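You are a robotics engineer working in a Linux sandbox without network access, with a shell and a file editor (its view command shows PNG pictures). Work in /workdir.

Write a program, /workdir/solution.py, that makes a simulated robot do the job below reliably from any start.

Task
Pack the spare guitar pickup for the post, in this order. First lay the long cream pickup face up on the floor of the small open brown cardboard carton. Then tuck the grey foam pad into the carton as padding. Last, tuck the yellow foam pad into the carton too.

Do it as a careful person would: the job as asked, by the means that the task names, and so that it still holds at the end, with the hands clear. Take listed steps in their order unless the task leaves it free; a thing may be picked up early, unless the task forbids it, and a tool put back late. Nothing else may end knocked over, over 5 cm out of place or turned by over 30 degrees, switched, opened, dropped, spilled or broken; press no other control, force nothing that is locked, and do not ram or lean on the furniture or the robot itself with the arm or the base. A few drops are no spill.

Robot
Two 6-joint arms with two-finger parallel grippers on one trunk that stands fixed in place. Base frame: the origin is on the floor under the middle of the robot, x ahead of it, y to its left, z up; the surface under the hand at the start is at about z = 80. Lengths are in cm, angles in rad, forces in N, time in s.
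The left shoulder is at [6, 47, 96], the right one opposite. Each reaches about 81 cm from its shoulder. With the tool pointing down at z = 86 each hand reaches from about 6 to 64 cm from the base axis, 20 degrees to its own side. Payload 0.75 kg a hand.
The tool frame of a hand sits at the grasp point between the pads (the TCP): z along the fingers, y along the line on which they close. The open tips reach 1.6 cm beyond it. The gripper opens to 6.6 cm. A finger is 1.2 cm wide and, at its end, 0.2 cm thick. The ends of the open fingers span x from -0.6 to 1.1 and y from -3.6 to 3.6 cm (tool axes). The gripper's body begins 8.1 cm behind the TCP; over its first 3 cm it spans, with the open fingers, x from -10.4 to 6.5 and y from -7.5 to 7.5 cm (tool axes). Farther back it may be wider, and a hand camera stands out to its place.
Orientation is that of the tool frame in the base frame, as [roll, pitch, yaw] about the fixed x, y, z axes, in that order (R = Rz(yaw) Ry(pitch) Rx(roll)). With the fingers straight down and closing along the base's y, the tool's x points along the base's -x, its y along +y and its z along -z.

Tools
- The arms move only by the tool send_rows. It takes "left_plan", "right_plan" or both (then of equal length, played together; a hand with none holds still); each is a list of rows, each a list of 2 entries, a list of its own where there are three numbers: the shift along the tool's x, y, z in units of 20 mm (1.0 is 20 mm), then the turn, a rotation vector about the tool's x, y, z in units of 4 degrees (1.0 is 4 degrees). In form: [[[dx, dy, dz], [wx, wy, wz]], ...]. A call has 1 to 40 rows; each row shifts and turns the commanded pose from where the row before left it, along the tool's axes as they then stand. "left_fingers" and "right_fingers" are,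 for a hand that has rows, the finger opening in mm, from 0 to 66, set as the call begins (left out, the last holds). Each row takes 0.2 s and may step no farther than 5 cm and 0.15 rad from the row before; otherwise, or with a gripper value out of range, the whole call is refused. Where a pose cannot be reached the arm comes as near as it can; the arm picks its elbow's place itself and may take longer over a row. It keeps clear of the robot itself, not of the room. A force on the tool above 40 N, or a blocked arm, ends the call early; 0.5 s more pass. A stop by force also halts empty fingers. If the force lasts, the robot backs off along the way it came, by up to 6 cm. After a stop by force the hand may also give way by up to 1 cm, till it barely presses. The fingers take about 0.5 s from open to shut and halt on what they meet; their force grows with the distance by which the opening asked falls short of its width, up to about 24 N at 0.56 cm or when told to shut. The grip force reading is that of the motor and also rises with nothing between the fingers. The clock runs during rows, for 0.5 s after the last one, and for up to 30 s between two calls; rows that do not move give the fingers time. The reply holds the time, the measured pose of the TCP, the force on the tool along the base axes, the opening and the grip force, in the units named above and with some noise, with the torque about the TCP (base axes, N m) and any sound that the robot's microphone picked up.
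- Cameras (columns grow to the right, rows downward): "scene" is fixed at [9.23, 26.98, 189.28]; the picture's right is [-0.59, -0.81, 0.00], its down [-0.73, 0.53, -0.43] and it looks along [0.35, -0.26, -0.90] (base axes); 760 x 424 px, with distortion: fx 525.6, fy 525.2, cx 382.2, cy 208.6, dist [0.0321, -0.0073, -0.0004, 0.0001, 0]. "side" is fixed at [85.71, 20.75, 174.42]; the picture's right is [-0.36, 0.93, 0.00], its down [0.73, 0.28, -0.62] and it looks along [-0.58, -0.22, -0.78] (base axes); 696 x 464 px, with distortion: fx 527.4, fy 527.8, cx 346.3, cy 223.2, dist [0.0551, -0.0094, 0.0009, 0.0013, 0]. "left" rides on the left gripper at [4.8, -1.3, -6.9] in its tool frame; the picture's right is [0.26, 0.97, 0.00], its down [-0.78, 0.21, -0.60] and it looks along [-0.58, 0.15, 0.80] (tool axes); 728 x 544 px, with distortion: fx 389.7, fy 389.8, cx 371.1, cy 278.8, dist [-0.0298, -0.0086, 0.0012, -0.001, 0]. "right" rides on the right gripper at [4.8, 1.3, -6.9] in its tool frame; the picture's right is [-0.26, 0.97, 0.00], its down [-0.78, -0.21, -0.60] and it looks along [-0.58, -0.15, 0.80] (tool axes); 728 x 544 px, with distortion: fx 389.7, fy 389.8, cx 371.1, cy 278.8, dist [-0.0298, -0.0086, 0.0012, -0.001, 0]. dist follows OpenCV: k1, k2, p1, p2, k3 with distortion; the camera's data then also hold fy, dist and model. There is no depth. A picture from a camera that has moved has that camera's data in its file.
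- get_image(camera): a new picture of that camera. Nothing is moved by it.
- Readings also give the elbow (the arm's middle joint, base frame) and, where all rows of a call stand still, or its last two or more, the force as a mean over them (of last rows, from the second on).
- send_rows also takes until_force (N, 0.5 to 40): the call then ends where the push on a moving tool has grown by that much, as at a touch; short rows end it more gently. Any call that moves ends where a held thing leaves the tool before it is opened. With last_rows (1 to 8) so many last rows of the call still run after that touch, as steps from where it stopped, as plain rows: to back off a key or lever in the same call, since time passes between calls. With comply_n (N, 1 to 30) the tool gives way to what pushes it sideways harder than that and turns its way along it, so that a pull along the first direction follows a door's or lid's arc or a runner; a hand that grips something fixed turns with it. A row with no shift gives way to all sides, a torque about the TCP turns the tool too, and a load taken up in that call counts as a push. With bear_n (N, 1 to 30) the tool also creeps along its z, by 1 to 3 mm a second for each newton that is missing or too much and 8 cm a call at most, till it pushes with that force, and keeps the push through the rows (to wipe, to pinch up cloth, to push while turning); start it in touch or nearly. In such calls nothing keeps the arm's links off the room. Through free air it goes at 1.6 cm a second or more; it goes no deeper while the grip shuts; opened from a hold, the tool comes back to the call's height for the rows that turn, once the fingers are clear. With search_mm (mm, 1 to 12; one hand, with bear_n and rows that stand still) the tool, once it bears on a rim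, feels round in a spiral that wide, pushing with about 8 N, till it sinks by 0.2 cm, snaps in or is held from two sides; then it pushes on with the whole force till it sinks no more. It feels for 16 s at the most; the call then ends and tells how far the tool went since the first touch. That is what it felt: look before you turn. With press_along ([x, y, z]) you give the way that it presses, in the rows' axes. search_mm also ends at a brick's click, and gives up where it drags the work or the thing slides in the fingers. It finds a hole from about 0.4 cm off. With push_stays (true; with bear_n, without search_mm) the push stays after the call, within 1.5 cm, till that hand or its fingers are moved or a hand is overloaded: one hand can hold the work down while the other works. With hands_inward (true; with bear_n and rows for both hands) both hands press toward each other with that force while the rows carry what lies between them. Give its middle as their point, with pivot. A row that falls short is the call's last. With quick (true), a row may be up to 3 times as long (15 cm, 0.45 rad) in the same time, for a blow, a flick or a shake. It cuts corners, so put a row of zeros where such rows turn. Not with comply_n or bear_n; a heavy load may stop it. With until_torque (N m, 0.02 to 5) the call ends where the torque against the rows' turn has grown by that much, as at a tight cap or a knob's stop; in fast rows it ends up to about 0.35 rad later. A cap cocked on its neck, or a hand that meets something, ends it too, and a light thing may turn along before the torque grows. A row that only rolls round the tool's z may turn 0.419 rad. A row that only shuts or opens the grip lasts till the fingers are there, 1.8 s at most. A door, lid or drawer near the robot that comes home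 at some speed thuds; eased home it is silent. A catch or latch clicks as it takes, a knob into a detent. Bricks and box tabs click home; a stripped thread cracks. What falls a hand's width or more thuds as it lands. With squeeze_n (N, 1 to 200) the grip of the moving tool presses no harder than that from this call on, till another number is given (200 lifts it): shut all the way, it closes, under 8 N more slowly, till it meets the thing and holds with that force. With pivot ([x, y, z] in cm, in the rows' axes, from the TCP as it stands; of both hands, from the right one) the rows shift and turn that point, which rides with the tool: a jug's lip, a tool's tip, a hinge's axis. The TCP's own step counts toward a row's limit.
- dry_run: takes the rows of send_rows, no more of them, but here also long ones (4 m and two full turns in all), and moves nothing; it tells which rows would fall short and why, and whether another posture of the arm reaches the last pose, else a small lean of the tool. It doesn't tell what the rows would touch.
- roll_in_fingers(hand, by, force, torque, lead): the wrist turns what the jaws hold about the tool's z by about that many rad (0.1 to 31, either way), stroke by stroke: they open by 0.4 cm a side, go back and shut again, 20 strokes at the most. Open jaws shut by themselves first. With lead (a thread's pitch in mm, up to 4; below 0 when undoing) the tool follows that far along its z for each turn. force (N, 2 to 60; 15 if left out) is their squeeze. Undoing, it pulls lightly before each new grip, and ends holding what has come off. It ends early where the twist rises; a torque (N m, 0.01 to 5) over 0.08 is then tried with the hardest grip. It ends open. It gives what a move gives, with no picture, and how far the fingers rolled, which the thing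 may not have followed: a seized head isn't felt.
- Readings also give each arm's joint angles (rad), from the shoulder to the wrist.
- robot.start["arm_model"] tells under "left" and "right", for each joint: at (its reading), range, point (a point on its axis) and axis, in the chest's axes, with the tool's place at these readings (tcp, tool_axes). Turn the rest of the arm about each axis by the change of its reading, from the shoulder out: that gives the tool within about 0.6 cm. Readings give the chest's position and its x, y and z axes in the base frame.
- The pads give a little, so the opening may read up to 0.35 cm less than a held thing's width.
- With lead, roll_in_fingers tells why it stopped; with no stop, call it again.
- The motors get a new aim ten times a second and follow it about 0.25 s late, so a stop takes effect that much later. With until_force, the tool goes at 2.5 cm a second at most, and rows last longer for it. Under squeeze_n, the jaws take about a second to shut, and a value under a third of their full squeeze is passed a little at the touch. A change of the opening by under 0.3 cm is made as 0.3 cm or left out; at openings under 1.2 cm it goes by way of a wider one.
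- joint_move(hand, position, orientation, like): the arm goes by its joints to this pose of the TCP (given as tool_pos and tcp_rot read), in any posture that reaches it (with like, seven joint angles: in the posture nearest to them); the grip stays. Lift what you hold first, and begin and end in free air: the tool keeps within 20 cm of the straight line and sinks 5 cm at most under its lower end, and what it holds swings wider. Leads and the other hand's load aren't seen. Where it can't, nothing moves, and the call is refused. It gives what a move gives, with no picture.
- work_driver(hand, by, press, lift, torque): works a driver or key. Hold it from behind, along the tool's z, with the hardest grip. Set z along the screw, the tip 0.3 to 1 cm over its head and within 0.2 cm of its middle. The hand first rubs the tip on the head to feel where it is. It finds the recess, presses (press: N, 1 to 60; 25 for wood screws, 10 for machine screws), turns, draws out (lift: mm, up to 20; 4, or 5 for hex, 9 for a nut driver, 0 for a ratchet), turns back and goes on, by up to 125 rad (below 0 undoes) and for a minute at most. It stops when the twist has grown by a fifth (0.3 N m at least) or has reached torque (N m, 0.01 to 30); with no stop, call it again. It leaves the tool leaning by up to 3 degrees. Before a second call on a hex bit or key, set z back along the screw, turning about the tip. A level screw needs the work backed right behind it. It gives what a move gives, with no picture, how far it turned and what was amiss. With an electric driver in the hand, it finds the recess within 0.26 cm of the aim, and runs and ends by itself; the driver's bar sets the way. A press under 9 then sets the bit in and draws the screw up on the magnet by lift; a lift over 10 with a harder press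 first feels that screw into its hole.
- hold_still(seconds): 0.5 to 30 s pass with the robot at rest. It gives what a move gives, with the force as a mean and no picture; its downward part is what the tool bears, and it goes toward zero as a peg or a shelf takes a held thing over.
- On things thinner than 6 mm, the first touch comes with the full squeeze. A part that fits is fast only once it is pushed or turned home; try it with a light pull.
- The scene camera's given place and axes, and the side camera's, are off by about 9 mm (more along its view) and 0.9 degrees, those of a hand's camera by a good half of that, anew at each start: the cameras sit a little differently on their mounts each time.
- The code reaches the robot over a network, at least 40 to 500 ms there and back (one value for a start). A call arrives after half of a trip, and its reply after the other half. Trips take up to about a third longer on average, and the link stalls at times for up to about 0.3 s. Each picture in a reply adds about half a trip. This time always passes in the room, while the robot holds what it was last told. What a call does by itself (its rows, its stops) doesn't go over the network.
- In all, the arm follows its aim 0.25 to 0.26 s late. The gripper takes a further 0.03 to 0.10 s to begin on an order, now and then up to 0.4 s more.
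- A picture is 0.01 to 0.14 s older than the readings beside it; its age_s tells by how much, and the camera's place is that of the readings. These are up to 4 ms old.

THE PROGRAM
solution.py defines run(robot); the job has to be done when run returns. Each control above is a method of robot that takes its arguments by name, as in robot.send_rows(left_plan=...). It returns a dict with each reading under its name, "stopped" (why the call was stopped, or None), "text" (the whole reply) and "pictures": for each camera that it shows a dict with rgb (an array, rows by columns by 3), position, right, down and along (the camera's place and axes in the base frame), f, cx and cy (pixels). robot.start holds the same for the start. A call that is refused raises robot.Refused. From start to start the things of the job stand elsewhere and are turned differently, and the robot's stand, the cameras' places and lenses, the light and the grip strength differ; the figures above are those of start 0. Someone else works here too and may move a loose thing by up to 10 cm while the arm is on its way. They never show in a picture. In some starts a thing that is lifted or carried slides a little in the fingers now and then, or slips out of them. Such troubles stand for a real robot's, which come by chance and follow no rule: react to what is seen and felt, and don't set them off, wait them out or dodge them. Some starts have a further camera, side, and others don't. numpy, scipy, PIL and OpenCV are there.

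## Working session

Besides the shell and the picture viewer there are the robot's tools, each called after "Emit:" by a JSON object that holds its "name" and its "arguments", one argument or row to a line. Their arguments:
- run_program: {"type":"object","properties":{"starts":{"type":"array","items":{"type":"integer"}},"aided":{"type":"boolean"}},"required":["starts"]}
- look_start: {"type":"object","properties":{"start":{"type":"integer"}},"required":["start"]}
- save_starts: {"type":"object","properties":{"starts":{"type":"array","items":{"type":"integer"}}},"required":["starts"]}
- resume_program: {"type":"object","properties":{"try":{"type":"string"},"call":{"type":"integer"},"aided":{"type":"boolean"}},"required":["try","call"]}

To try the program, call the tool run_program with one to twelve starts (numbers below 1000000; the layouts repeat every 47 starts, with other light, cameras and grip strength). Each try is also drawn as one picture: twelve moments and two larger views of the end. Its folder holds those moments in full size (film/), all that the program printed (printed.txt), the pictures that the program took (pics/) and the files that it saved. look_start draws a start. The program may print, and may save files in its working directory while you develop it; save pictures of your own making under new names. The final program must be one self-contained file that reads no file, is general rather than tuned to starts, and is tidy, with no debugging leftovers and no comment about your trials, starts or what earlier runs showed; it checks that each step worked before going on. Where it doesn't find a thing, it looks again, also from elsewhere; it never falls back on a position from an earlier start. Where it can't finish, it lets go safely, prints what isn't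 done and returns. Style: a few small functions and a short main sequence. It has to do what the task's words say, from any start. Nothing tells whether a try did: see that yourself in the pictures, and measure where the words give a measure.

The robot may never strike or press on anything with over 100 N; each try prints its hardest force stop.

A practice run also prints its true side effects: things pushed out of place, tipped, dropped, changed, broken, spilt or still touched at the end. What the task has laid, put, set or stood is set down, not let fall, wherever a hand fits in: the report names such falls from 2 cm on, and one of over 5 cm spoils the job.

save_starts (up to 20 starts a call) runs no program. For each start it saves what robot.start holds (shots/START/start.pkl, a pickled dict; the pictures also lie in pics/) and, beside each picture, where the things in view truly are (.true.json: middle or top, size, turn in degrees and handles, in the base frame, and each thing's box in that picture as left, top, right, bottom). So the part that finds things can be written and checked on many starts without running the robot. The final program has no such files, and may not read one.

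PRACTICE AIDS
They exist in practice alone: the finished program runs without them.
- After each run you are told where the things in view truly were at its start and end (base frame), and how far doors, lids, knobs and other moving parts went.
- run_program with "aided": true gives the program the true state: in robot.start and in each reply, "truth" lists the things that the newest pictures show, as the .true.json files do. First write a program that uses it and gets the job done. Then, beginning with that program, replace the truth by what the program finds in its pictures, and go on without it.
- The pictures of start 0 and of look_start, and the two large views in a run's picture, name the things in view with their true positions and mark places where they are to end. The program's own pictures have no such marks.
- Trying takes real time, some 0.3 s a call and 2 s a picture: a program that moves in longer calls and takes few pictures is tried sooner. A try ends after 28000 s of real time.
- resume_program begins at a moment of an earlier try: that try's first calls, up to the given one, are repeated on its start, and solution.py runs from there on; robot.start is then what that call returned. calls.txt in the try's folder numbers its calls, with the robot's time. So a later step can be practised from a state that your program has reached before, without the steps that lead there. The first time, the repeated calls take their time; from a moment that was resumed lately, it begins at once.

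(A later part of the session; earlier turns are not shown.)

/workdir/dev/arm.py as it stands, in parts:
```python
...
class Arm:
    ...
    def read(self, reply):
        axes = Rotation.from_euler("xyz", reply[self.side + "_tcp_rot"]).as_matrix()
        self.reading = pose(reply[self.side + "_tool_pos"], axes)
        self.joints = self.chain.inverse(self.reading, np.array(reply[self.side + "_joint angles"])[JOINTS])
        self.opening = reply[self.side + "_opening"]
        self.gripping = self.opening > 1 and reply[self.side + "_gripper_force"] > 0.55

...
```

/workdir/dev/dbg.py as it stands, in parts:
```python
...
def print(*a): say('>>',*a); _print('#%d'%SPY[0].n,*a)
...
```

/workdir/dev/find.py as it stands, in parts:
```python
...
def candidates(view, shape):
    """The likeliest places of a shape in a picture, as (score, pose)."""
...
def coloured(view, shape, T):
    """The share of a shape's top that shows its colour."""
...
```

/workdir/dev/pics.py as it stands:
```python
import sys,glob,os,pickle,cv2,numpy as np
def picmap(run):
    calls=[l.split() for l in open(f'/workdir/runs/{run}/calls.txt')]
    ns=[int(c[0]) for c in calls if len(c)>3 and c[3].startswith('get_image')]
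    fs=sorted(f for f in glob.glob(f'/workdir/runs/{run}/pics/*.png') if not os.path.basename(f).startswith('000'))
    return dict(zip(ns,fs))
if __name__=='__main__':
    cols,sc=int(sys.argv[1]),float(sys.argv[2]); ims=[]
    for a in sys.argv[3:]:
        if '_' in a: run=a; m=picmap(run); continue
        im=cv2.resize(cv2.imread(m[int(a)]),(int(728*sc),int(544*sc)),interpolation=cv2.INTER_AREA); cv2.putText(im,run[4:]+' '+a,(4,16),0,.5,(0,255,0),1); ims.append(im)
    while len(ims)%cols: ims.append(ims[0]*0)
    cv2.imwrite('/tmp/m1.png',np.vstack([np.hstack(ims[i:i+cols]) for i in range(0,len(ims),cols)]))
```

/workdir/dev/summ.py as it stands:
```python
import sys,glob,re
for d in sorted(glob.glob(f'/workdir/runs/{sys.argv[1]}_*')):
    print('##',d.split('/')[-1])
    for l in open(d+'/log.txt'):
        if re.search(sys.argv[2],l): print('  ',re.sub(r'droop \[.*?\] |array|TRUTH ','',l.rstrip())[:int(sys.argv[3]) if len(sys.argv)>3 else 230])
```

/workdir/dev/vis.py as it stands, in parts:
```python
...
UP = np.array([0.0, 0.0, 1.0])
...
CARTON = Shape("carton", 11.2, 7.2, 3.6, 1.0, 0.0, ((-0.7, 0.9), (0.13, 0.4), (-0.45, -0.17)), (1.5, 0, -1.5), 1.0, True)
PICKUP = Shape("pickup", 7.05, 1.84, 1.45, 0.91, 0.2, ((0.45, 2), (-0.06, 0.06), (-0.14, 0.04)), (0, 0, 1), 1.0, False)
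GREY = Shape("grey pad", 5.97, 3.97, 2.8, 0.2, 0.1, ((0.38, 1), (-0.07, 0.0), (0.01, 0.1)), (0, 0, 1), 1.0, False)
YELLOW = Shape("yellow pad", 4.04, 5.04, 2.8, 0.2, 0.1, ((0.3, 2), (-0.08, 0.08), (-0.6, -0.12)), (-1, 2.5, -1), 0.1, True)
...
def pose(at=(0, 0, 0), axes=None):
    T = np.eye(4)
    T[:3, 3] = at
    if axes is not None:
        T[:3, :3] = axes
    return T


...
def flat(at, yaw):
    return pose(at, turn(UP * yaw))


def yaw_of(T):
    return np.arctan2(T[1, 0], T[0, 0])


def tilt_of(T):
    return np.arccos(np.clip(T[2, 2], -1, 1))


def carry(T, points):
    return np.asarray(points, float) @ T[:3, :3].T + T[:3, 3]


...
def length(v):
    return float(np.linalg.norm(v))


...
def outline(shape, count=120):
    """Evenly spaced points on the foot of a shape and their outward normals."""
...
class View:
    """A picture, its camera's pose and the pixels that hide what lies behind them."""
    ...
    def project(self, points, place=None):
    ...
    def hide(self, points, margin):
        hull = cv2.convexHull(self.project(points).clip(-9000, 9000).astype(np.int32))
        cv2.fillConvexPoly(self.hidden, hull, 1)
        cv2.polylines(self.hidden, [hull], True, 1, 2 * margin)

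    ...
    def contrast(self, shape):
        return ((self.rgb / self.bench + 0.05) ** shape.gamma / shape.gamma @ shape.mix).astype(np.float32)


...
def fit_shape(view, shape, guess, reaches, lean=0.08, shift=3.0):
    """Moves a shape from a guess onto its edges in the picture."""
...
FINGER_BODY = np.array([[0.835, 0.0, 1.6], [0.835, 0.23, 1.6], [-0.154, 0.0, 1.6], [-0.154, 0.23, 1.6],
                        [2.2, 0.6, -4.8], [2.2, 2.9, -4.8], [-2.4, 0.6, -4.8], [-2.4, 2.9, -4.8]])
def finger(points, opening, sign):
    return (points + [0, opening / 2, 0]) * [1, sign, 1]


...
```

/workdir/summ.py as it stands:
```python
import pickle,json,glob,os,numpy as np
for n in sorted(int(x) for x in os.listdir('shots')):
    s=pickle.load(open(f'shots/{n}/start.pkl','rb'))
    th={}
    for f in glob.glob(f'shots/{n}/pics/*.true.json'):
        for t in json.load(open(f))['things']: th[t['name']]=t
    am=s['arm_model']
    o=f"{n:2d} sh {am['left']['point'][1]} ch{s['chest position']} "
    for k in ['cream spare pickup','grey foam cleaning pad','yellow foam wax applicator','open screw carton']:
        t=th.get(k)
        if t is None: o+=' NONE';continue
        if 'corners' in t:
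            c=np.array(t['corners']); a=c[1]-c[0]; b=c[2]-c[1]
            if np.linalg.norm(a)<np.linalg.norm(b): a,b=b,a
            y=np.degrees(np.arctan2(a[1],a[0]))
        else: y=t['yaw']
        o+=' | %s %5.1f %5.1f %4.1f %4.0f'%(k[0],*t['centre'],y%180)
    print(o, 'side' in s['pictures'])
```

Emit:
{"name": "run_program", "arguments": {
  "starts": [16,11,4,0,2,6],
  "aided": true
}}

```text
start 16: the program ran to its end; ended at 466 s after 269 calls; force stops 0; side effects: none; picture: runs/010_start16/film.png
truly, at the start (base frame, cm): cream spare pickup middle [40.3, -18.1, 80.7], turned -14.0 degrees; screw box top [54.8, -1.7, 80.4], turned 103.0 degrees; grey foam cleaning pad middle [43.8, -10.0, 81.4]; open screw carton middle [54.8, -1.7, 81.8], turned 103.0 degrees; yellow foam wax applicator middle [34.4, -26.5, 81.4]; nine volt battery middle [36.5, -4.3, 80.8], turned -90.0 degrees; third tuning peg middle [64.8, 26.7, 83.3], turned to 0.0 degrees (shut 0.0, open 360.0); red test probe middle [69.5, 5.0, 80.6], turned -90.0 degrees; third string post middle [67.9, 26.7, 85.7], turned to 0.0 degrees (shut 0.0, open 360.0); black test probe middle [69.5, 13.0, 80.6], turned -90.0 degrees; second tuning peg middle [64.8, 30.1, 83.3], turned to 0.0 degrees (shut 0.0, open 360.0); second string post middle [67.9, 30.1, 85.7], turned to 0.0 degrees (shut 0.0, open 360.0); first tuning peg middle [64.8, 33.5, 83.3], turned to 0.0 degrees (shut 0.0, open 360.0)
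truly, at the end (base frame, cm): cream spare pickup middle [53.0, -3.6, 81.1], turned 110.0 degrees; screw box top [55.0, -2.6, 80.4], turned 110.0 degrees; grey foam cleaning pad middle [56.7, -4.2, 81.8]; open screw carton middle [55.0, -2.6, 81.8], turned 110.0 degrees; yellow foam wax applicator middle [34.4, -26.5, 81.4]; rubber stamp middle [60.0, -51.0, 83.9], turned -90.0 degrees; ink pad lid middle [58.5, -61.5, 81.4], turned to -0.0 degrees (shut 0.0, open 115.0); black ink pad middle [58.7, -61.5, 80.6], turned -90.0 degrees
truly, parts that move: third tuning peg turns from 0 (shut) to 360 (open) degrees: 0 at the start, 0 to 0 on the way, 0 at the end; third string post turns from 0 (shut) to 360 (open) degrees: 0 at the start, 0 to 0 on the way, 0 at the end; second tuning peg turns from 0 (shut) to 360 (open) degrees: 0 at the start, 0 to 0 on the way, 0 at the end; second string post turns from 0 (shut) to 360 (open) degrees: 0 at the start, 0 to 0 on the way, 0 at the end; first tuning peg turns from 0 (shut) to 360 (open) degrees: 0 at the start, 0 to 0 on the way, 0 at the end; ink pad lid turns from 0 (shut) to 115 (open) degrees: -0 at the start, -0 to -0 on the way, -0 at the end; first string post turns from 0 (shut) to 360 (open) degrees: 0 at the start, 0 to 0 on the way, 0 at the end; control plate tone knob turns from 0 (shut) to 300 (open) degrees: 0 at the start, 0 to 0 on the way, 0 at the end
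#87 Trying again: the yellow pad is not where it was
#112 Trying again: the yellow pad is nowhere to be seen
#136 Trying again: the yellow pad is nowhere to be seen
#160 Trying again: the yellow pad is nowhere to be seen
#168 Trying again: the yellow pad is not where it was
#193 Trying again: the yellow pad is nowhere to be seen
#217 Trying again: the yellow pad is nowhere to be seen
#241 Trying again: the yellow pad is nowhere to be seen
#267 Trying again: the yellow pad is not where it was
#268 Not done: the yellow pad is not in the carton
end t466 right TRUTH carton [55.  -2.6] 110 z81.8 | pick [-0.26  2.22] z81.1 yaw-0 top81.9 0 | grey [-2.08 -1.05] z81.8 yaw-2 top83.2

start 11: the program ran to its end; ended at 169 s after 122 calls; force stops 0; side effects: none; picture: runs/010_start11/film.png
truly, at the start (base frame, cm): cream spare pickup middle [34.3, -38.8, 80.7], turned 117.0 degrees; screw box top [48.2, -10.4, 80.4], turned -62.0 degrees; grey foam cleaning pad middle [36.7, 0.6, 81.4]; open screw carton middle [48.2, -10.4, 81.8], turned -62.0 degrees; yellow foam wax applicator middle [44.1, -40.4, 81.4]; first tuning peg middle [59.8, 28.5, 83.3], turned to 0.0 degrees (shut 0.0, open 360.0); cork-faced neck rest middle [65.0, 40.0, 81.8], turned -90.0 degrees; second tuning peg middle [59.8, 25.1, 83.3], turned to 0.0 degrees (shut 0.0, open 360.0); third tuning peg middle [59.8, 21.7, 83.3], turned to 0.0 degrees (shut 0.0, open 360.0); rubber stamp middle [55.0, -56.0, 83.9], turned -90.0 degrees; maple finish sample middle [62.0, -38.0, 80.6], turned -86.0 degrees; sixth tuning peg middle [70.2, 21.7, 83.3], turned to -0.0 degrees (shut 0.0, open 360.0); white index card middle [58.0, -24.0, 80.0], turned -90.0 degrees
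truly, at the end (base frame, cm): cream spare pickup middle [46.7, -12.5, 81.1], turned -59.0 degrees; screw box top [48.0, -10.5, 80.4], turned -62.0 degrees; grey foam cleaning pad middle [50.0, -11.9, 81.8]; open screw carton middle [48.0, -10.5, 81.8], turned -62.0 degrees; yellow foam wax applicator middle [47.3, -7.3, 81.9]; rubber stamp middle [55.0, -56.0, 83.9], turned -90.0 degrees; ink pad lid middle [53.5, -66.5, 81.4], turned to -0.0 degrees (shut 0.0, open 115.0); black ink pad middle [53.7, -66.5, 80.6], turned -90.0 degrees; maple finish sample middle [62.0, -38.0, 80.6], turned -86.0 degrees
truly, parts that move: first tuning peg turns from 0 (shut) to 360 (open) degrees: 0 at the start, 0 to 0 on the way, 0 at the end; second tuning peg turns from 0 (shut) to 360 (open) degrees: 0 at the start, 0 to 0 on the way, 0 at the end; third tuning peg turns from 0 (shut) to 360 (open) degrees: 0 at the start, 0 to 0 on the way, 0 at the end; sixth tuning peg turns from 0 (shut) to 360 (open) degrees: -0 at the start, -0 to -0 on the way, -0 at the end; ink pad lid turns from 0 (shut) to 115 (open) degrees: -0 at the start, -0 to -0 on the way, -0 at the end; control plate tone knob turns from 0 (shut) to 300 (open) degrees: 0 at the start, 0 to 0 on the way, 0 at the end; control plate volume knob turns from 0 (shut) to 300 (open) degrees: 0 at the start, 0 to 0 on the way, 0 at the end; third string post turns from 0 (shut) to 360 (open) degrees: 0 at the start, 0 to 0 on the way, 0 at the end
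end t168 right TRUTH carton [ 48.  -10.5] 118 z81.8 | pick [-1.16  2.09] z81.1 yaw3 top81.9 0 | grey [-2.18 -1.11] z81.8 yaw-2 top83.2  | yell [ 3.15 -0.88] z81.9 yaw2 top83.5

start 4: the program ran to its end; ended at 243 s after 184 calls; force stops 0; side effects: none; picture: runs/010_start4/film.png
truly, at the start (base frame, cm): cream spare pickup middle [30.5, -1.5, 80.7], turned -141.0 degrees; screw box top [47.9, 15.5, 80.4], turned -65.0 degrees; grey foam cleaning pad middle [30.4, 26.8, 81.4]; open screw carton middle [47.9, 15.5, 81.8], turned -65.0 degrees; yellow foam wax applicator middle [46.7, -13.9, 81.4]; nine volt battery middle [31.5, 15.9, 80.8], turned -90.0 degrees; white index card middle [58.0, -14.0, 80.0], turned -90.0 degrees; maple finish sample middle [62.0, -28.0, 80.6], turned -86.0 degrees; red test probe middle [64.5, 10.0, 80.6], turned -90.0 degrees; third tuning peg middle [59.8, 31.7, 83.3], turned to 0.0 degrees (shut 0.0, open 360.0); third string post middle [62.9, 31.7, 85.7], turned to 0.0 degrees (shut 0.0, open 360.0)
truly, at the end (base frame, cm): cream spare pickup middle [45.2, 15.3, 81.1], turned -65.0 degrees; screw box top [47.7, 15.2, 80.4], turned -64.0 degrees; grey foam cleaning pad middle [47.8, 17.6, 81.8]; open screw carton middle [47.7, 15.2, 81.8], turned -64.0 degrees; yellow foam wax applicator middle [49.9, 12.6, 81.8]; ink pad lid middle [53.5, -56.5, 81.4], turned to -0.0 degrees (shut 0.0, open 115.0); rubber stamp middle [55.0, -46.0, 83.9], turned -90.0 degrees; black ink pad middle [53.7, -56.5, 80.6], turned -90.0 degrees; nine volt battery middle [31.5, 15.9, 80.8], turned -90.0 degrees; first tuning peg middle [59.8, 38.5, 83.3], turned to 0.0 degrees (shut 0.0, open 360.0); second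 tuning peg middle [59.8, 35.1, 83.3], turned to 0.0 degrees (shut 0.0, open 360.0); third tuning peg middle [59.8, 31.7, 83.3], turned to 0.0 degrees (shut 0.0, open 360.0)
truly, parts that move: third tuning peg turns from 0 (shut) to 360 (open) degrees: 0 at the start, 0 to 0 on the way, 0 at the end; third string post turns from 0 (shut) to 360 (open) degrees: 0 at the start, 0 to 0 on the way, 0 at the end; first tuning peg turns from 0 (shut) to 360 (open) degrees: 0 at the start, 0 to 0 on the way, 0 at the end; second tuning peg turns from 0 (shut) to 360 (open) degrees: 0 at the start, 0 to 0 on the way, 0 at the end; first string post turns from 0 (shut) to 360 (open) degrees: 0 at the start, 0 to 0 on the way, 0 at the end; second string post turns from 0 (shut) to 360 (open) degrees: 0 at the start, 0 to 0 on the way, 0 at the end; ink pad lid turns from 0 (shut) to 115 (open) degrees: -0 at the start, -0 to -0 on the way, -0 at the end; sixth string post turns from 0 (shut) to 360 (open) degrees: -0 at the start, -0 to -0 on the way, -0 at the end
#94 Trying again: the yellow pad is not where it was
#112 Trying again: the left arm stopped: stopped in row 7 (left hand): the held thing left the tool; the commanded pose is now the measured one
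#123 Trying again: the yellow pad is not where it was
end t242 left TRUTH carton [47.7 15.2] -64 z81.8 | pick [-1.19  2.2 ] z81.1 yaw-1 top81.9 0 | grey [-2.11 -1.14] z81.8 yaw3 top83.2  | yell [ 3.3  -0.84] z81.8 yaw-1 top83.2

start 0: the program ran to its end; ended at 147 s after 116 calls; force stops 0; side effects: none; picture: runs/010_start0/film.png
truly, at the start (base frame, cm): cream spare pickup middle [28.8, -28.9, 80.7], turned -48.0 degrees; screw box top [47.0, -30.9, 80.4], turned 89.0 degrees; grey foam cleaning pad middle [33.0, -2.1, 81.4]; open screw carton middle [47.0, -30.9, 81.8], turned 89.0 degrees; yellow foam wax applicator middle [46.4, -43.8, 81.4]; first tuning peg middle [59.8, 33.5, 83.3], turned to 0.0 degrees (shut 0.0, open 360.0); first string post middle [62.9, 33.5, 85.7], turned to 0.0 degrees (shut 0.0, open 360.0); second tuning peg middle [59.8, 30.1, 83.3], turned to 0.0 degrees (shut 0.0, open 360.0); cork-faced neck rest middle [65.0, 45.0, 81.8], turned -90.0 degrees; third tuning peg middle [59.8, 26.7, 83.3], turned to 0.0 degrees (shut 0.0, open 360.0); fourth string post middle [67.1, 33.5, 85.7], turned to -0.0 degrees (shut 0.0, open 360.0); fourth tuning peg middle [70.2, 33.5, 83.3], turned to -0.0 degrees (shut 0.0, open 360.0); rubber stamp middle [55.0, -51.0, 83.9], turned -90.0 degrees; fifth tuning peg middle [70.2, 30.1, 83.3], turned to -0.0 degrees (shut 0.0, open 360.0); nine volt battery middle [31.5, -12.8, 80.8], turned -90.0 degrees; sixth tuning peg middle [70.2, 26.7, 83.3], turned to -0.0 degrees (shut 0.0, open 360.0)
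truly, at the end (base frame, cm): cream spare pickup middle [43.8, -32.3, 81.1], turned 92.0 degrees; screw box top [46.1, -31.1, 80.4], turned 93.0 degrees; grey foam cleaning pad middle [47.3, -33.3, 81.8]; open screw carton middle [46.1, -31.1, 81.8], turned 93.0 degrees; yellow foam wax applicator middle [46.8, -28.2, 81.9]; rubber stamp middle [55.0, -51.0, 83.9], turned -90.0 degrees; ink pad lid middle [53.5, -61.5, 81.4], turned to -0.0 degrees (shut 0.0, open 115.0); black ink pad middle [53.7, -61.5, 80.6], turned -90.0 degrees; nine volt battery middle [31.5, -12.8, 80.8], turned -90.0 degrees; first tuning peg middle [59.8, 33.5, 83.3], turned to 0.0 degrees (shut 0.0, open 360.0); second tuning peg middle [59.8, 30.1, 83.3], turned to 0.0 degrees (shut 0.0, open 360.0); first string post middle [62.9, 33.5, 85.7], turned to 0.0 degrees (shut 0.0, open 360.0)
truly, parts that move: first tuning peg turns from 0 (shut) to 360 (open) degrees: 0 at the start, 0 to 0 on the way, 0 at the end; first string post turns from 0 (shut) to 360 (open) degrees: 0 at the start, 0 to 0 on the way, 0 at the end; second tuning peg turns from 0 (shut) to 360 (open) degrees: 0 at the start, 0 to 0 on the way, 0 at the end; third tuning peg turns from 0 (shut) to 360 (open) degrees: 0 at the start, 0 to 0 on the way, 0 at the end; fourth string post turns from 0 (shut) to 360 (open) degrees: -0 at the start, -0 to -0 on the way, -0 at the end; fourth tuning peg turns from 0 (shut) to 360 (open) degrees: -0 at the start, -0 to -0 on the way, -0 at the end; fifth tuning peg turns from 0 (shut) to 360 (open) degrees: -0 at the start, -0 to -0 on the way, -0 at the end; sixth tuning peg turns from 0 (shut) to 360 (open) degrees: -0 at the start, -0 to -0 on the way, -0 at the end
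#15 Trying again: the pickup is not where it was
end t147 right TRUTH carton [ 46.1 -31.1] 93 z81.8 | pick [-1.08  2.36] z81.1 yaw-1 top81.9 0 | grey [-2.26 -1.08] z81.8 yaw-2 top83.2  | yell [ 2.86 -0.85] z81.9 yaw0 top83.4

start 2: the program ran to its end; ended at 142 s after 105 calls; force stops 0; side effects: none; picture: runs/010_start2/film.png
truly, at the start (base frame, cm): cream spare pickup middle [34.2, -20.9, 80.7], turned -74.0 degrees; screw box top [44.7, -25.7, 80.4], turned -58.0 degrees; grey foam cleaning pad middle [39.8, 4.0, 81.4]; open screw carton middle [44.7, -25.7, 81.8], turned -58.0 degrees; yellow foam wax applicator middle [53.0, -39.2, 81.4]; rubber stamp middle [60.0, -51.0, 83.9], turned -90.0 degrees; first tuning peg middle [64.8, 33.5, 83.3], turned to 0.0 degrees (shut 0.0, open 360.0); first string post middle [67.9, 33.5, 85.7], turned to 0.0 degrees (shut 0.0, open 360.0); ink pad lid middle [58.5, -61.5, 81.4], turned to -0.0 degrees (shut 0.0, open 115.0); second tuning peg middle [64.8, 30.1, 83.3], turned to 0.0 degrees (shut 0.0, open 360.0); black ink pad middle [58.7, -61.5, 80.6], turned -90.0 degrees; cork-faced neck rest middle [70.0, 45.0, 81.8], turned -90.0 degrees; third tuning peg middle [64.8, 26.7, 83.3], turned to 0.0 degrees (shut 0.0, open 360.0); fourth string post middle [72.1, 33.5, 85.7], turned to -0.0 degrees (shut 0.0, open 360.0); maple finish sample middle [67.0, -33.0, 80.6], turned -86.0 degrees; fifth string post middle [72.1, 30.1, 85.7], turned to -0.0 degrees (shut 0.0, open 360.0)
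truly, at the end (base frame, cm): cream spare pickup middle [41.8, -25.7, 81.1], turned 113.0 degrees; screw box top [44.2, -25.8, 80.4], turned -64.0 degrees; grey foam cleaning pad middle [44.0, -23.4, 81.8]; open screw carton middle [44.2, -25.8, 81.8], turned -64.0 degrees; yellow foam wax applicator middle [46.3, -28.4, 81.9]; rubber stamp middle [60.0, -51.0, 83.9], turned -90.0 degrees; ink pad lid middle [58.5, -61.5, 81.4], turned to -0.0 degrees (shut 0.0, open 115.0); black ink pad middle [58.7, -61.5, 80.6], turned -90.0 degrees
truly, parts that move: first tuning peg turns from 0 (shut) to 360 (open) degrees: 0 at the start, 0 to 0 on the way, 0 at the end; first string post turns from 0 (shut) to 360 (open) degrees: 0 at the start, 0 to 0 on the way, 0 at the end; ink pad lid turns from 0 (shut) to 115 (open) degrees: -0 at the start, -0 to -0 on the way, -0 at the end; second tuning peg turns from 0 (shut) to 360 (open) degrees: 0 at the start, 0 to 0 on the way, 0 at the end; third tuning peg turns from 0 (shut) to 360 (open) degrees: 0 at the start, 0 to 0 on the way, 0 at the end; fourth string post turns from 0 (shut) to 360 (open) degrees: -0 at the start, -0 to -0 on the way, -0 at the end; fifth string post turns from 0 (shut) to 360 (open) degrees: -0 at the start, -0 to -0 on the way, -0 at the end; control plate tone knob turns from 0 (shut) to 300 (open) degrees: 0 at the start, 0 to 0 on the way, 0 at the end
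end t142 right TRUTH carton [ 44.2 -25.8] -64 z81.8 | pick [-1.14  2.11] z81.1 yaw-3 top81.9 0 | grey [-2.24 -0.87] z81.8 yaw-2 top83.2  | yell [ 3.26 -0.75] z81.9 yaw-0 top83.4

start 6: the program ran to its end; ended at 271 s after 162 calls; force stops 0; side effects: none; picture: runs/010_start6/film.png
truly, at the start (base frame, cm): cream spare pickup middle [40.4, -10.0, 80.7], turned -86.0 degrees; screw box top [51.1, 13.2, 80.4], turned 44.0 degrees; grey foam cleaning pad middle [47.9, 29.7, 81.4]; open screw carton middle [51.1, 13.2, 81.8], turned 44.0 degrees; yellow foam wax applicator middle [48.0, -11.6, 81.4]; nine volt battery middle [36.5, 18.9, 80.8], turned -90.0 degrees; third tuning peg middle [64.8, 26.7, 83.3], turned to 0.0 degrees (shut 0.0, open 360.0); second tuning peg middle [64.8, 30.1, 83.3], turned to 0.0 degrees (shut 0.0, open 360.0); third string post middle [67.9, 26.7, 85.7], turned to 0.0 degrees (shut 0.0, open 360.0); first tuning peg middle [64.8, 33.5, 83.3], turned to 0.0 degrees (shut 0.0, open 360.0); second string post middle [67.9, 30.1, 85.7], turned to 0.0 degrees (shut 0.0, open 360.0); first string post middle [67.9, 33.5, 85.7], turned to 0.0 degrees (shut 0.0, open 360.0); sixth string post middle [72.1, 26.7, 85.7], turned to -0.0 degrees (shut 0.0, open 360.0); black test probe middle [69.5, 13.0, 80.6], turned -90.0 degrees; fifth string post middle [72.1, 30.1, 85.7], turned to -0.0 degrees (shut 0.0, open 360.0); fourth string post middle [72.1, 33.5, 85.7], turned to -0.0 degrees (shut 0.0, open 360.0)
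truly, at the end (base frame, cm): cream spare pickup middle [48.9, 14.1, 81.1], turned 45.0 degrees; screw box top [51.2, 13.3, 80.4], turned 44.0 degrees; grey foam cleaning pad middle [50.7, 11.0, 81.8]; open screw carton middle [51.2, 13.3, 81.8], turned 44.0 degrees; yellow foam wax applicator middle [54.1, 15.0, 81.8]; nine volt battery middle [36.5, 18.9, 80.8], turned -90.0 degrees; rubber stamp middle [60.0, -51.0, 83.9], turned -90.0 degrees; ink pad lid middle [58.5, -61.5, 81.4], turned to -0.0 degrees (shut 0.0, open 115.0); black ink pad middle [58.7, -61.5, 80.6], turned -90.0 degrees
truly, parts that move: third tuning peg turns from 0 (shut) to 360 (open) degrees: 0 at the start, 0 to 0 on the way, 0 at the end; second tuning peg turns from 0 (shut) to 360 (open) degrees: 0 at the start, 0 to 0 on the way, 0 at the end; third string post turns from 0 (shut) to 360 (open) degrees: 0 at the start, 0 to 0 on the way, 0 at the end; first tuning peg turns from 0 (shut) to 360 (open) degrees: 0 at the start, 0 to 0 on the way, 0 at the end; second string post turns from 0 (shut) to 360 (open) degrees: 0 at the start, 0 to 0 on the way, 0 at the end; first string post turns from 0 (shut) to 360 (open) degrees: 0 at the start, 0 to 0 on the way, 0 at the end; sixth string post turns from 0 (shut) to 360 (open) degrees: -0 at the start, -0 to -0 on the way, -0 at the end; fifth string post turns from 0 (shut) to 360 (open) degrees: -0 at the start, -0 to -0 on the way, -0 at the end
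end t270 left TRUTH carton [51.2 13.3] 44 z81.8 | pick [-1.1   2.17] z81.1 yaw1 top81.9 0 | grey [-1.96 -1.31] z81.8 yaw0 top83.2  | yell [ 3.27 -0.79] z81.8 yaw-2 top83.2
```

```bash
cd /workdir/dev; python3 pics.py 3 0.62 010_start16 87 168 010_start4 94 123 010_start0 15 010_start16 84; python3 summ.py 010 "lying|press" 250 | grep -v "== press"
```

```text
## 010_start0
   #45 t63    lying pickup (([-1.88,  1.32,  2.06]), ([ 22., -11.,   3.])) carton [ 46.9 -31. ] 89 z81.8 | pick [-1.11  0.68] z81.1 yaw0 top81.9 0
   #54 t76    lying pickup (([-0.99,  2.27,  0.36]), ([ 0., -1., -0.])) carton [ 46.9 -31. ] 89 z81.8 | pick [-1.04  2.28] z81.1 yaw0 top81.9 0
   #81 t104    lying grey pad (([-2.21, -1.16,  0.21]), ([ 0., -1., -0.])) carton [ 47.1 -31.1] 88 z81.8 | pick [-0.98  2.27] z81.1 yaw-0 top81.9 0 | grey [-2.26 -1.18] z81.8 yaw-0 top83.2
   #108 t134    lying yellow pad (([ 3.01, -1.18,  1.66]), ([-14., -13.,  -4.])) carton [ 46.4 -31.1] 91 z81.8 | pick [-1.16  2.22] z81.1 yaw-0 top81.9 0 | grey [-2.32 -1.06] z81.8 yaw-1 top83.2  | yell [ 2.79 -0.75] z82.9 yaw-3 top84.6
   #115 t143    lying yellow pad (([ 3.1 , -0.82,  0.48]), ([ 0., -6.,  1.])) carton [ 46.1 -31.1] 93 z81.8 | pick [-1.08  2.36] z81.1 yaw-1 top81.9 0 | grey [-2.26 -1.08] z81.8 yaw-2 top83.2  | yell [ 2.86 -0.85] z81.9 yaw0 top83.4
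## 010_start11
   #40 t62    lying pickup (([-1.83,  1.37,  2.33]), ([ 26., -15.,   3.])) carton [ 48.1 -10.5] 118 z81.8 | pick [-0.97  0.74] z81.1 yaw-1 top81.9 0
   #49 t75    lying pickup (([-1.04,  2.26,  0.49]), ([-0.,  0., -0.])) carton [ 48.1 -10.5] 118 z81.8 | pick [-0.97  2.22] z81.1 yaw-0 top81.9 0
   #78 t110    lying grey pad (([-2.02, -0.6 ,  0.13]), ([ 3., -3., -1.])) carton [ 48.3 -10.4] 118 z81.8 | pick [-1.06  2.26] z81.1 yaw-0 top81.9 0 | grey [-2.16 -0.66] z81.8 yaw-1 top83.2
   #114 t153    lying yellow pad (([ 3.1 , -0.93,  1.47]), ([-11.,  -0.,  -0.])) carton [ 48.1 -10.4] 118 z81.8 | pick [-1.16  2.09] z81.1 yaw2 top81.9 0 | grey [-2.18 -1.11] z81.8 yaw-2 top83.2  | yell [ 3.15 -0.88] z82.9 yaw0 top84.6
   #121 t164    lying yellow pad (([ 3.49, -0.8 ,  0.43]), ([ 1., -8.,  1.])) carton [ 48.  -10.5] 118 z81.8 | pick [-1.16  2.09] z81.1 yaw3 top81.9 0 | grey [-2.18 -1.11] z81.8 yaw-2 top83.2  | yell [ 3.15 -0.88] z81.9 yaw2 top83.5
## 010_start16
   #38 t58    lying pickup (([-1.17, -0.52,  0.49]), ([-4., -0.,  1.])) carton [54.7 -1.9] 102 z81.8 | pick [-1.03 -0.5 ] z81.1 yaw1 top81.9 0
   #47 t71    lying pickup (([ 0.08,  2.07, -0.28]), ([ 1., -6.,  1.])) carton [54.8 -2.1] 106 z81.8 | pick [-0.51  2.23] z81.1 yaw0 top81.9 0
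   #56 t89    lying pickup (([-1.15,  2.74,  1.1 ]), ([ 15., -12.,   4.])) carton [54.7 -2.1] 110 z81.8 | pick [-0.35  2.26] z81.1 yaw-0 top81.9 0
   #83 t118    lying grey pad (([-2.28, -0.86,  0.47]), ([-1.,  0., -2.])) carton [55.  -2.6] 110 z81.8 | pick [-0.26  2.22] z81.1 yaw-0 top81.9 0 | grey [-2.08 -1.05] z81.8 yaw-2 top83.2
## 010_start2
   #34 t49    lying pickup (([-1.1 ,  0.41,  0.49]), ([-0.,  0., -1.])) carton [ 44.7 -25.7] -58 z81.8 | pick [-1.07  0.39] z81.1 yaw-1 top81.9 0
   #43 t62    lying pickup (([-1.02,  2.28,  0.31]), ([ 0., -1.,  0.])) carton [ 44.6 -25.8] -58 z81.8 | pick [-1.07  2.28] z81.1 yaw-1 top81.9 0
   #70 t95    lying grey pad (([-2.31, -0.88,  0.29]), ([0., 2., 1.])) carton [ 44.7 -25.5] -59 z81.8 | pick [-1.12  2.25] z81.1 yaw-1 top81.9 0 | grey [-2.26 -0.89] z81.8 yaw1 top83.2
   #97 t127    lying yellow pad (([2.25, 0.45, 2.48]), ([-20.,  -8., -10.])) carton [ 44.4 -25.6] -64 z81.8 | pick [-1.05  2.16] z81.1 yaw-2 top81.9 0 | grey [-2.24 -0.87] z81.8 yaw-1 top83.2  | yell [ 3.26 -0.75] z83.0 yaw3 top84.8
   #104 t138    lying yellow pad (([ 3.64, -0.82,  0.4 ]), ([  1., -11.,  -1.])) carton [ 44.2 -25.8] -64 z81.8 | pick [-1.14  2.11] z81.1 yaw-3 top81.9 0 | grey [-2.24 -0.87] z81.8 yaw-2 top83.2  | yell [ 3.26 -0.75] z81.9 yaw-0 top83.4
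## 010_start4
   #34 t44    lying pickup (([-1.04,  0.83,  0.37]), ([-0., -1., -0.])) carton [47.7 15.5] -65 z81.8 | pick [-1.05  0.83] z81.1 yaw-0 top81.9 0
   #43 t56    lying pickup (([-1.05,  2.14,  0.39]), ([ 0., -1.,  2.])) carton [47.5 15.3] -65 z81.8 | pick [-1.1   2.13] z81.1 yaw2 top81.9 0
   #70 t87    lying grey pad (([-2.29, -0.86,  0.31]), ([-0.,  0.,  2.])) carton [47.4 15.3] -64 z81.8 | pick [-1.05  2.16] z81.1 yaw1 top81.9 0 | grey [-2.2  -0.96] z81.8 yaw2 top83.2
   #155 t198    lying yellow pad (([2.01, 0.54, 2.54]), ([-11.,  -6.,  -2.])) carton [47.7 15.2] -64 z81.8 | pick [-1.19  2.2 ] z81.1 yaw-1 top81.9 0 | grey [-2.24 -0.87] z81.8 yaw1 top83.2  | yell [ 2.86 -0.16] z82.6 yaw1 top84.8
   #162 t208    lying yellow pad (([1.32, 0.82, 3.18]), ([-18.,  12.,   3.])) carton [47.6 15.2] -64 z81.8 | pick [-1.14  2.11] z81.1 yaw-1 top81.9 0 | grey [-2.29 -1.01] z81.8 yaw1 top83.2  | yell [ 3.04 -0.3 ] z82.5 yaw-3 top84.7
   #169 t218    lying yellow pad (([0.74, 0.61, 4.13]), ([-21.,  13.,  -2.])) carton [47.6 15.2] -64 z81.8 | pick [-1.19  2.2 ] z81.1 yaw-1 top81.9 0 | grey [-2.16 -1.05] z81.8 yaw2 top83.2  | yell [ 3.21 -0.66] z82.5 yaw-3 top84.5
   #176 t228    lying yellow pad (([ 3.14, -0.56,  0.67]), ([-4., -2.,  1.])) carton [47.7 15.2] -64 z81.8 | pick [-1.19  2.2 ] z81.1 yaw-1 top81.9 0 | grey [-2.11 -1.14] z81.8 yaw3 top83.2  | yell [ 3.26 -0.75] z81.9 yaw-2 top83.5
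   #183 t239    lying yellow pad (([ 3.31, -0.71,  0.31]), ([-2., -1., -1.])) carton [47.7 15.2] -64 z81.8 | pick [-1.19  2.2 ] z81.1 yaw-1 top81.9 0 | grey [-2.11 -1.14] z81.8 yaw3 top83.2  | yell [ 3.3  -0.84] z81.8 yaw-1 top83.2
## 010_start6
   #52 t94    lying pickup (([-2.35,  1.48,  3.68]), ([3., 3., 1.])) carton [51.1 13.2] 44 z81.8 | pick [-1.    0.55] z81.1 yaw1 top81.9 0
   #61 t108    lying pickup (([-0.8 ,  2.28,  0.33]), ([-0., -1., -1.])) carton [51.1 13.1] 45 z81.8 | pick [-0.85  2.26] z81.1 yaw-0 top81.9 0
   #88 t143    lying grey pad (([-2.31, -1.11,  0.3 ]), ([-0.,  1., -0.])) carton [51.2 12.8] 46 z81.8 | pick [-0.88  2.21] z81.1 yaw0 top81.9 0 | grey [-2.28 -1.09] z81.8 yaw-0 top83.2
   #140 t229    lying yellow pad (([1.76, 0.45, 2.69]), ([21.,  2.,  1.])) carton [51.2 13.2] 45 z81.8 | pick [-1.06  2.19] z81.1 yaw-0 top81.9 0 | grey [-2.19 -1.2 ] z81.8 yaw1 top83.2  | yell [ 3.04 -0.21] z82.6 yaw1 top84.8
   #147 t241    lying yellow pad (([2.08, 0.13, 2.35]), ([19.,  2.,  0.])) carton [51.2 13.3] 45 z81.8 | pick [-1.06  2.19] z81.1 yaw-0 top81.9 0 | grey [-1.98 -1.27] z81.8 yaw-0 top83.2  | yell [ 3.04 -0.64] z82.5 yaw2 top84.6
   #154 t253    lying yellow pad (([ 3.39, -0.33,  1.22]), ([ 12., -13.,  -1.])) carton [51.2 13.3] 45 z81.8 | pick [-1.06  2.19] z81.1 yaw-0 top81.9 0 | grey [-2.12 -1.27] z81.8 yaw-0 top83.2  | yell [ 3.11 -0.71] z82.7 yaw-5 top84.6
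   #161 t266    lying yellow pad (([ 3.22, -0.74,  0.46]), ([ 2., -0., -2.])) carton [51.2 13.3] 44 z81.8 | pick [-1.1   2.17] z81.1 yaw1 top81.9 0 | grey [-1.96 -1.31] z81.8 yaw0 top83.2  | yell [ 3.27 -0.79] z81.8 yaw-2 top83.2Traceback (most recent call last):
  File "/workdir/dev/pics.py", line 11, in <module>
    im=cv2.resize(cv2.imread(m[int(a)]),(int(728*sc),int(544*sc)),interpolation=cv2.INTER_AREA); cv2.putText(im,run[4:]+' '+a,(4,16),0,.5,(0,255,0),1); ims.append(im)
                             ~^^^^^^^^
KeyError: 84
```

View /tmp/m1.png

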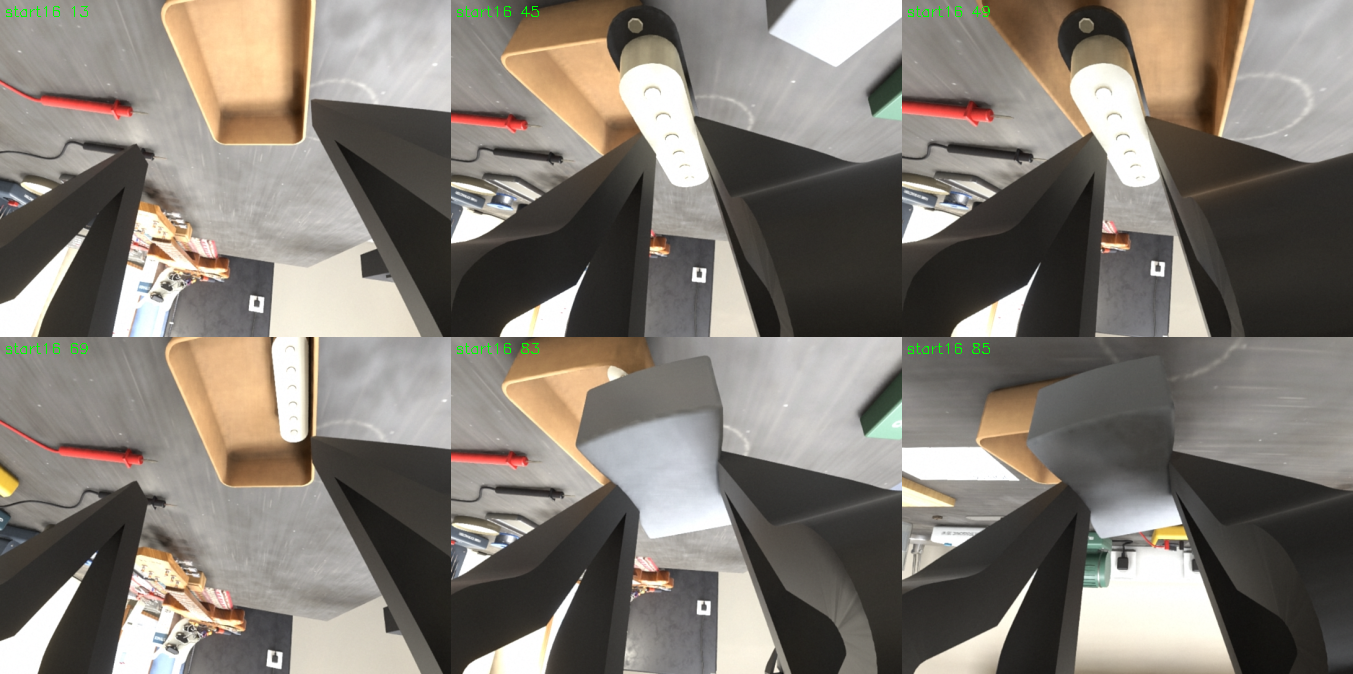

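```bash
cd /workdir/dev; python3 pics.py 3 0.62 010_start16 87 168 010_start4 94 123 010_start0 15 010_start6 52
```

```text
(no output)
```

View /tmp/m1.png

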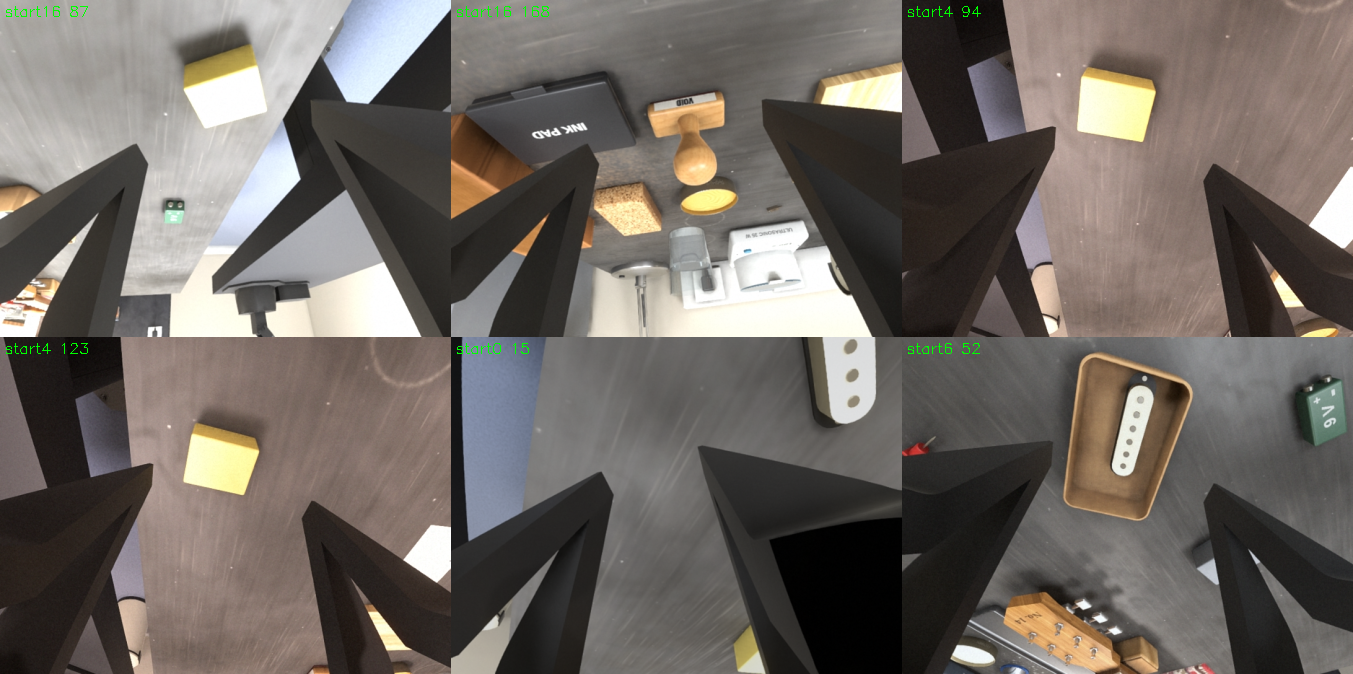

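```bash
cd /workdir/dev; cat > rp.py <<'E'
import sys,pickle,json,glob,os,cv2,numpy as np
from pics import picmap
exec(''.join(open(f).read() for f in ('vis.py','find.py','kin.py','arm.py','job.py')))
np.set_printoptions(precision=2,suppress=True,linewidth=200)
SH={s.name:s for s in (CARTON,PICKUP,GREY,YELLOW)}
NM={CARTON.name:'open screw carton',PICKUP.name:'cream spare pickup',GREY.name:'grey foam cleaning pad',YELLOW.name:'yellow foam wax applicator'}
def tpose(L,shape):
    t=L['truth'][NM[shape.name]]
    if 'corners' in t:
        c=np.array(t['corners']); a=c[1]-c[0]+c[2]-c[3]; b=c[2]-c[1]+c[3]-c[0]
        if (length(a)<length(b))!=(shape.name==YELLOW.name): a=b
        y=np.arctan2(a[1],a[0])
    else: y=np.radians(t['yaw'])
    return flat([*t['centre'][:2],t['centre'][2]-{'carton':1.8,'pickup':.7}.get(shape.name,1.4)],y)
_c={}
def looks(run):
    if run not in _c: _c[run]=({l['n']:l for l in pickle.load(open(f'/workdir/runs/{run}/log.pkl','rb'))},picmap(run))
    return _c[run][0]
def view_of(run,n):
    L=looks(run)[n]; f=_c[run][1][n]; p=json.load(open(f[:-4]+'.json')); p['rgb']=cv2.imread(f)[...,::-1]
    v=View(p,L['at']@L['mount'])
    for s in (1,-1): v.hide(carry(L['at'],finger(FINGER_BODY,L['opening'],s)),4)
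    if L['held']:
        sh=SH[L['held']]; ring=outline(sh._replace(length=sh.length+(1.4 if sh is PICKUP else .4)),24)[0]; v.hide(carry(L['at']@L['in_hand'],np.vstack([ring,ring+UP*sh.height])),6)
    return v,L
def draw(v,items,crop=None,im=None):
    im=np.ascontiguousarray((v.rgb if im is None else im).clip(0,255).astype(np.uint8)[...,::-1])
    for sh,T,col in items:
        r=outline(sh,60)[0]
        for h in (sh.height,)+((0,) if sh.solid else ()): cv2.polylines(im,[(v.project(carry(T,r+UP*h))*4).clip(-9e4,9e4).astype(np.int32)],True,col,1,cv2.LINE_AA,2)
    if crop is not None:
        c=v.project(crop[:3,3]+UP*1.5).astype(int); im=cv2.copyMakeBorder(im,400,400,400,400,cv2.BORDER_CONSTANT)[c[1]+250:c[1]+550,c[0]+250:c[0]+550]
    return im
def sheet(ims,cols,sc=1):
    ims=[cv2.resize(i,None,fx=sc,fy=sc,interpolation=cv2.INTER_AREA) for i in ims]
    while len(ims)%cols: ims.append(ims[0]*0)
    cv2.imwrite('/tmp/m1.png',np.vstack([np.hstack(ims[i:i+cols]) for i in range(0,len(ims),cols)]))
def fs(fit): return 'None' if fit is None else '%s yaw %.0f tilt %.1f e%.2f s%.2f seen%.2f'%(fit.pose[:3,3],np.degrees(yaw_of(fit.pose)),np.degrees(tilt_of(fit.pose)),fit.ends,fit.sides,fit.seen)
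E
cat > t8.py <<'E'
from rp import *
ims=[]
for run,n,sh in [('010_start16',87,YELLOW),('010_start4',94,YELLOW),('010_start4',123,YELLOW),('008_start4',99,YELLOW)]:
    v,L=view_of(run,n); g=L['where'][sh.name]; T=tpose(L,sh); print(run,n,'bench',v.bench,'true',T[:3,3],'top',v.rgb[tuple(v.project(T[:3,3]+UP*2.8).astype(int)[::-1])],[(round(s,2),C[:2,3]) for s,C in candidates(v,sh)])
    f=fit_shape(v,sh,g,(40,28,20,12,7,4)); print('  ',fs(f),coloured(v,sh,f.pose))
    ims+=[draw(v,[(sh,g,(255,0,0)),(sh,f.pose,(0,0,255))],T),draw(v,[],T,np.dstack([(v.contrast(sh)-5.03)*250+100]*3))]
sheet(ims,4)
E
python3 t8.py
```

```text
010_start16 87 bench [167.95 165.7  162.09] true [ 34.4 -26.5  80. ] top [254.83 254.64 254.53] [(np.float64(0.72), array([ 34.5, -26.5])), (np.float64(0.65), array([26.25,  9.5 ])), (np.float64(0.43), array([ 25.25, -16.25]))]
   [ 35.1  -29.45  84.13] yaw 111 tilt 26.3 e0.39 s0.52 seen1.00 0.228959321975708
010_start4 94 bench [144.43 124.65 116.29] true [30.6 -2.7 80. ] top [253.77 253.84 201.77] [(np.float64(0.43), array([ 53.25, -10.75])), (np.float64(0.24), array([ 55.5, -13.5])), (np.float64(0.18), array([ 24.25, -40.25]))]
   [30.36 -2.45 80.15] yaw -94 tilt 2.3 e1.00 s1.00 seen1.00 0.05890558958053589
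010_start4 123 bench [134.98 116.31 108.46] true [30.5 -2.8 80. ] top [254.39 253.73 180.27] [(np.float64(0.53), array([53.25, -7.5 ])), (np.float64(0.26), array([ 55.75, -10.  ])), (np.float64(0.15), array([30.5, -2. ]))]
   [30.38 -2.56 80.14] yaw -94 tilt 2.1 e1.00 s1.00 seen1.00 0.10150701999664306
008_start4 99 bench [133.09 114.71 107.09] true [30.7 -2.7 80. ] top [253.81 249.99 187.41] [(np.float64(0.43), array([ 53.5 , -10.75])), (np.float64(0.32), array([30.5 , -2.25])), (np.float64(0.21), array([ 55.5 , -13.75]))]
   [30.46 -2.51 80.16] yaw -94 tilt 2.1 e1.00 s1.00 seen1.00 0.26705617904663087
```

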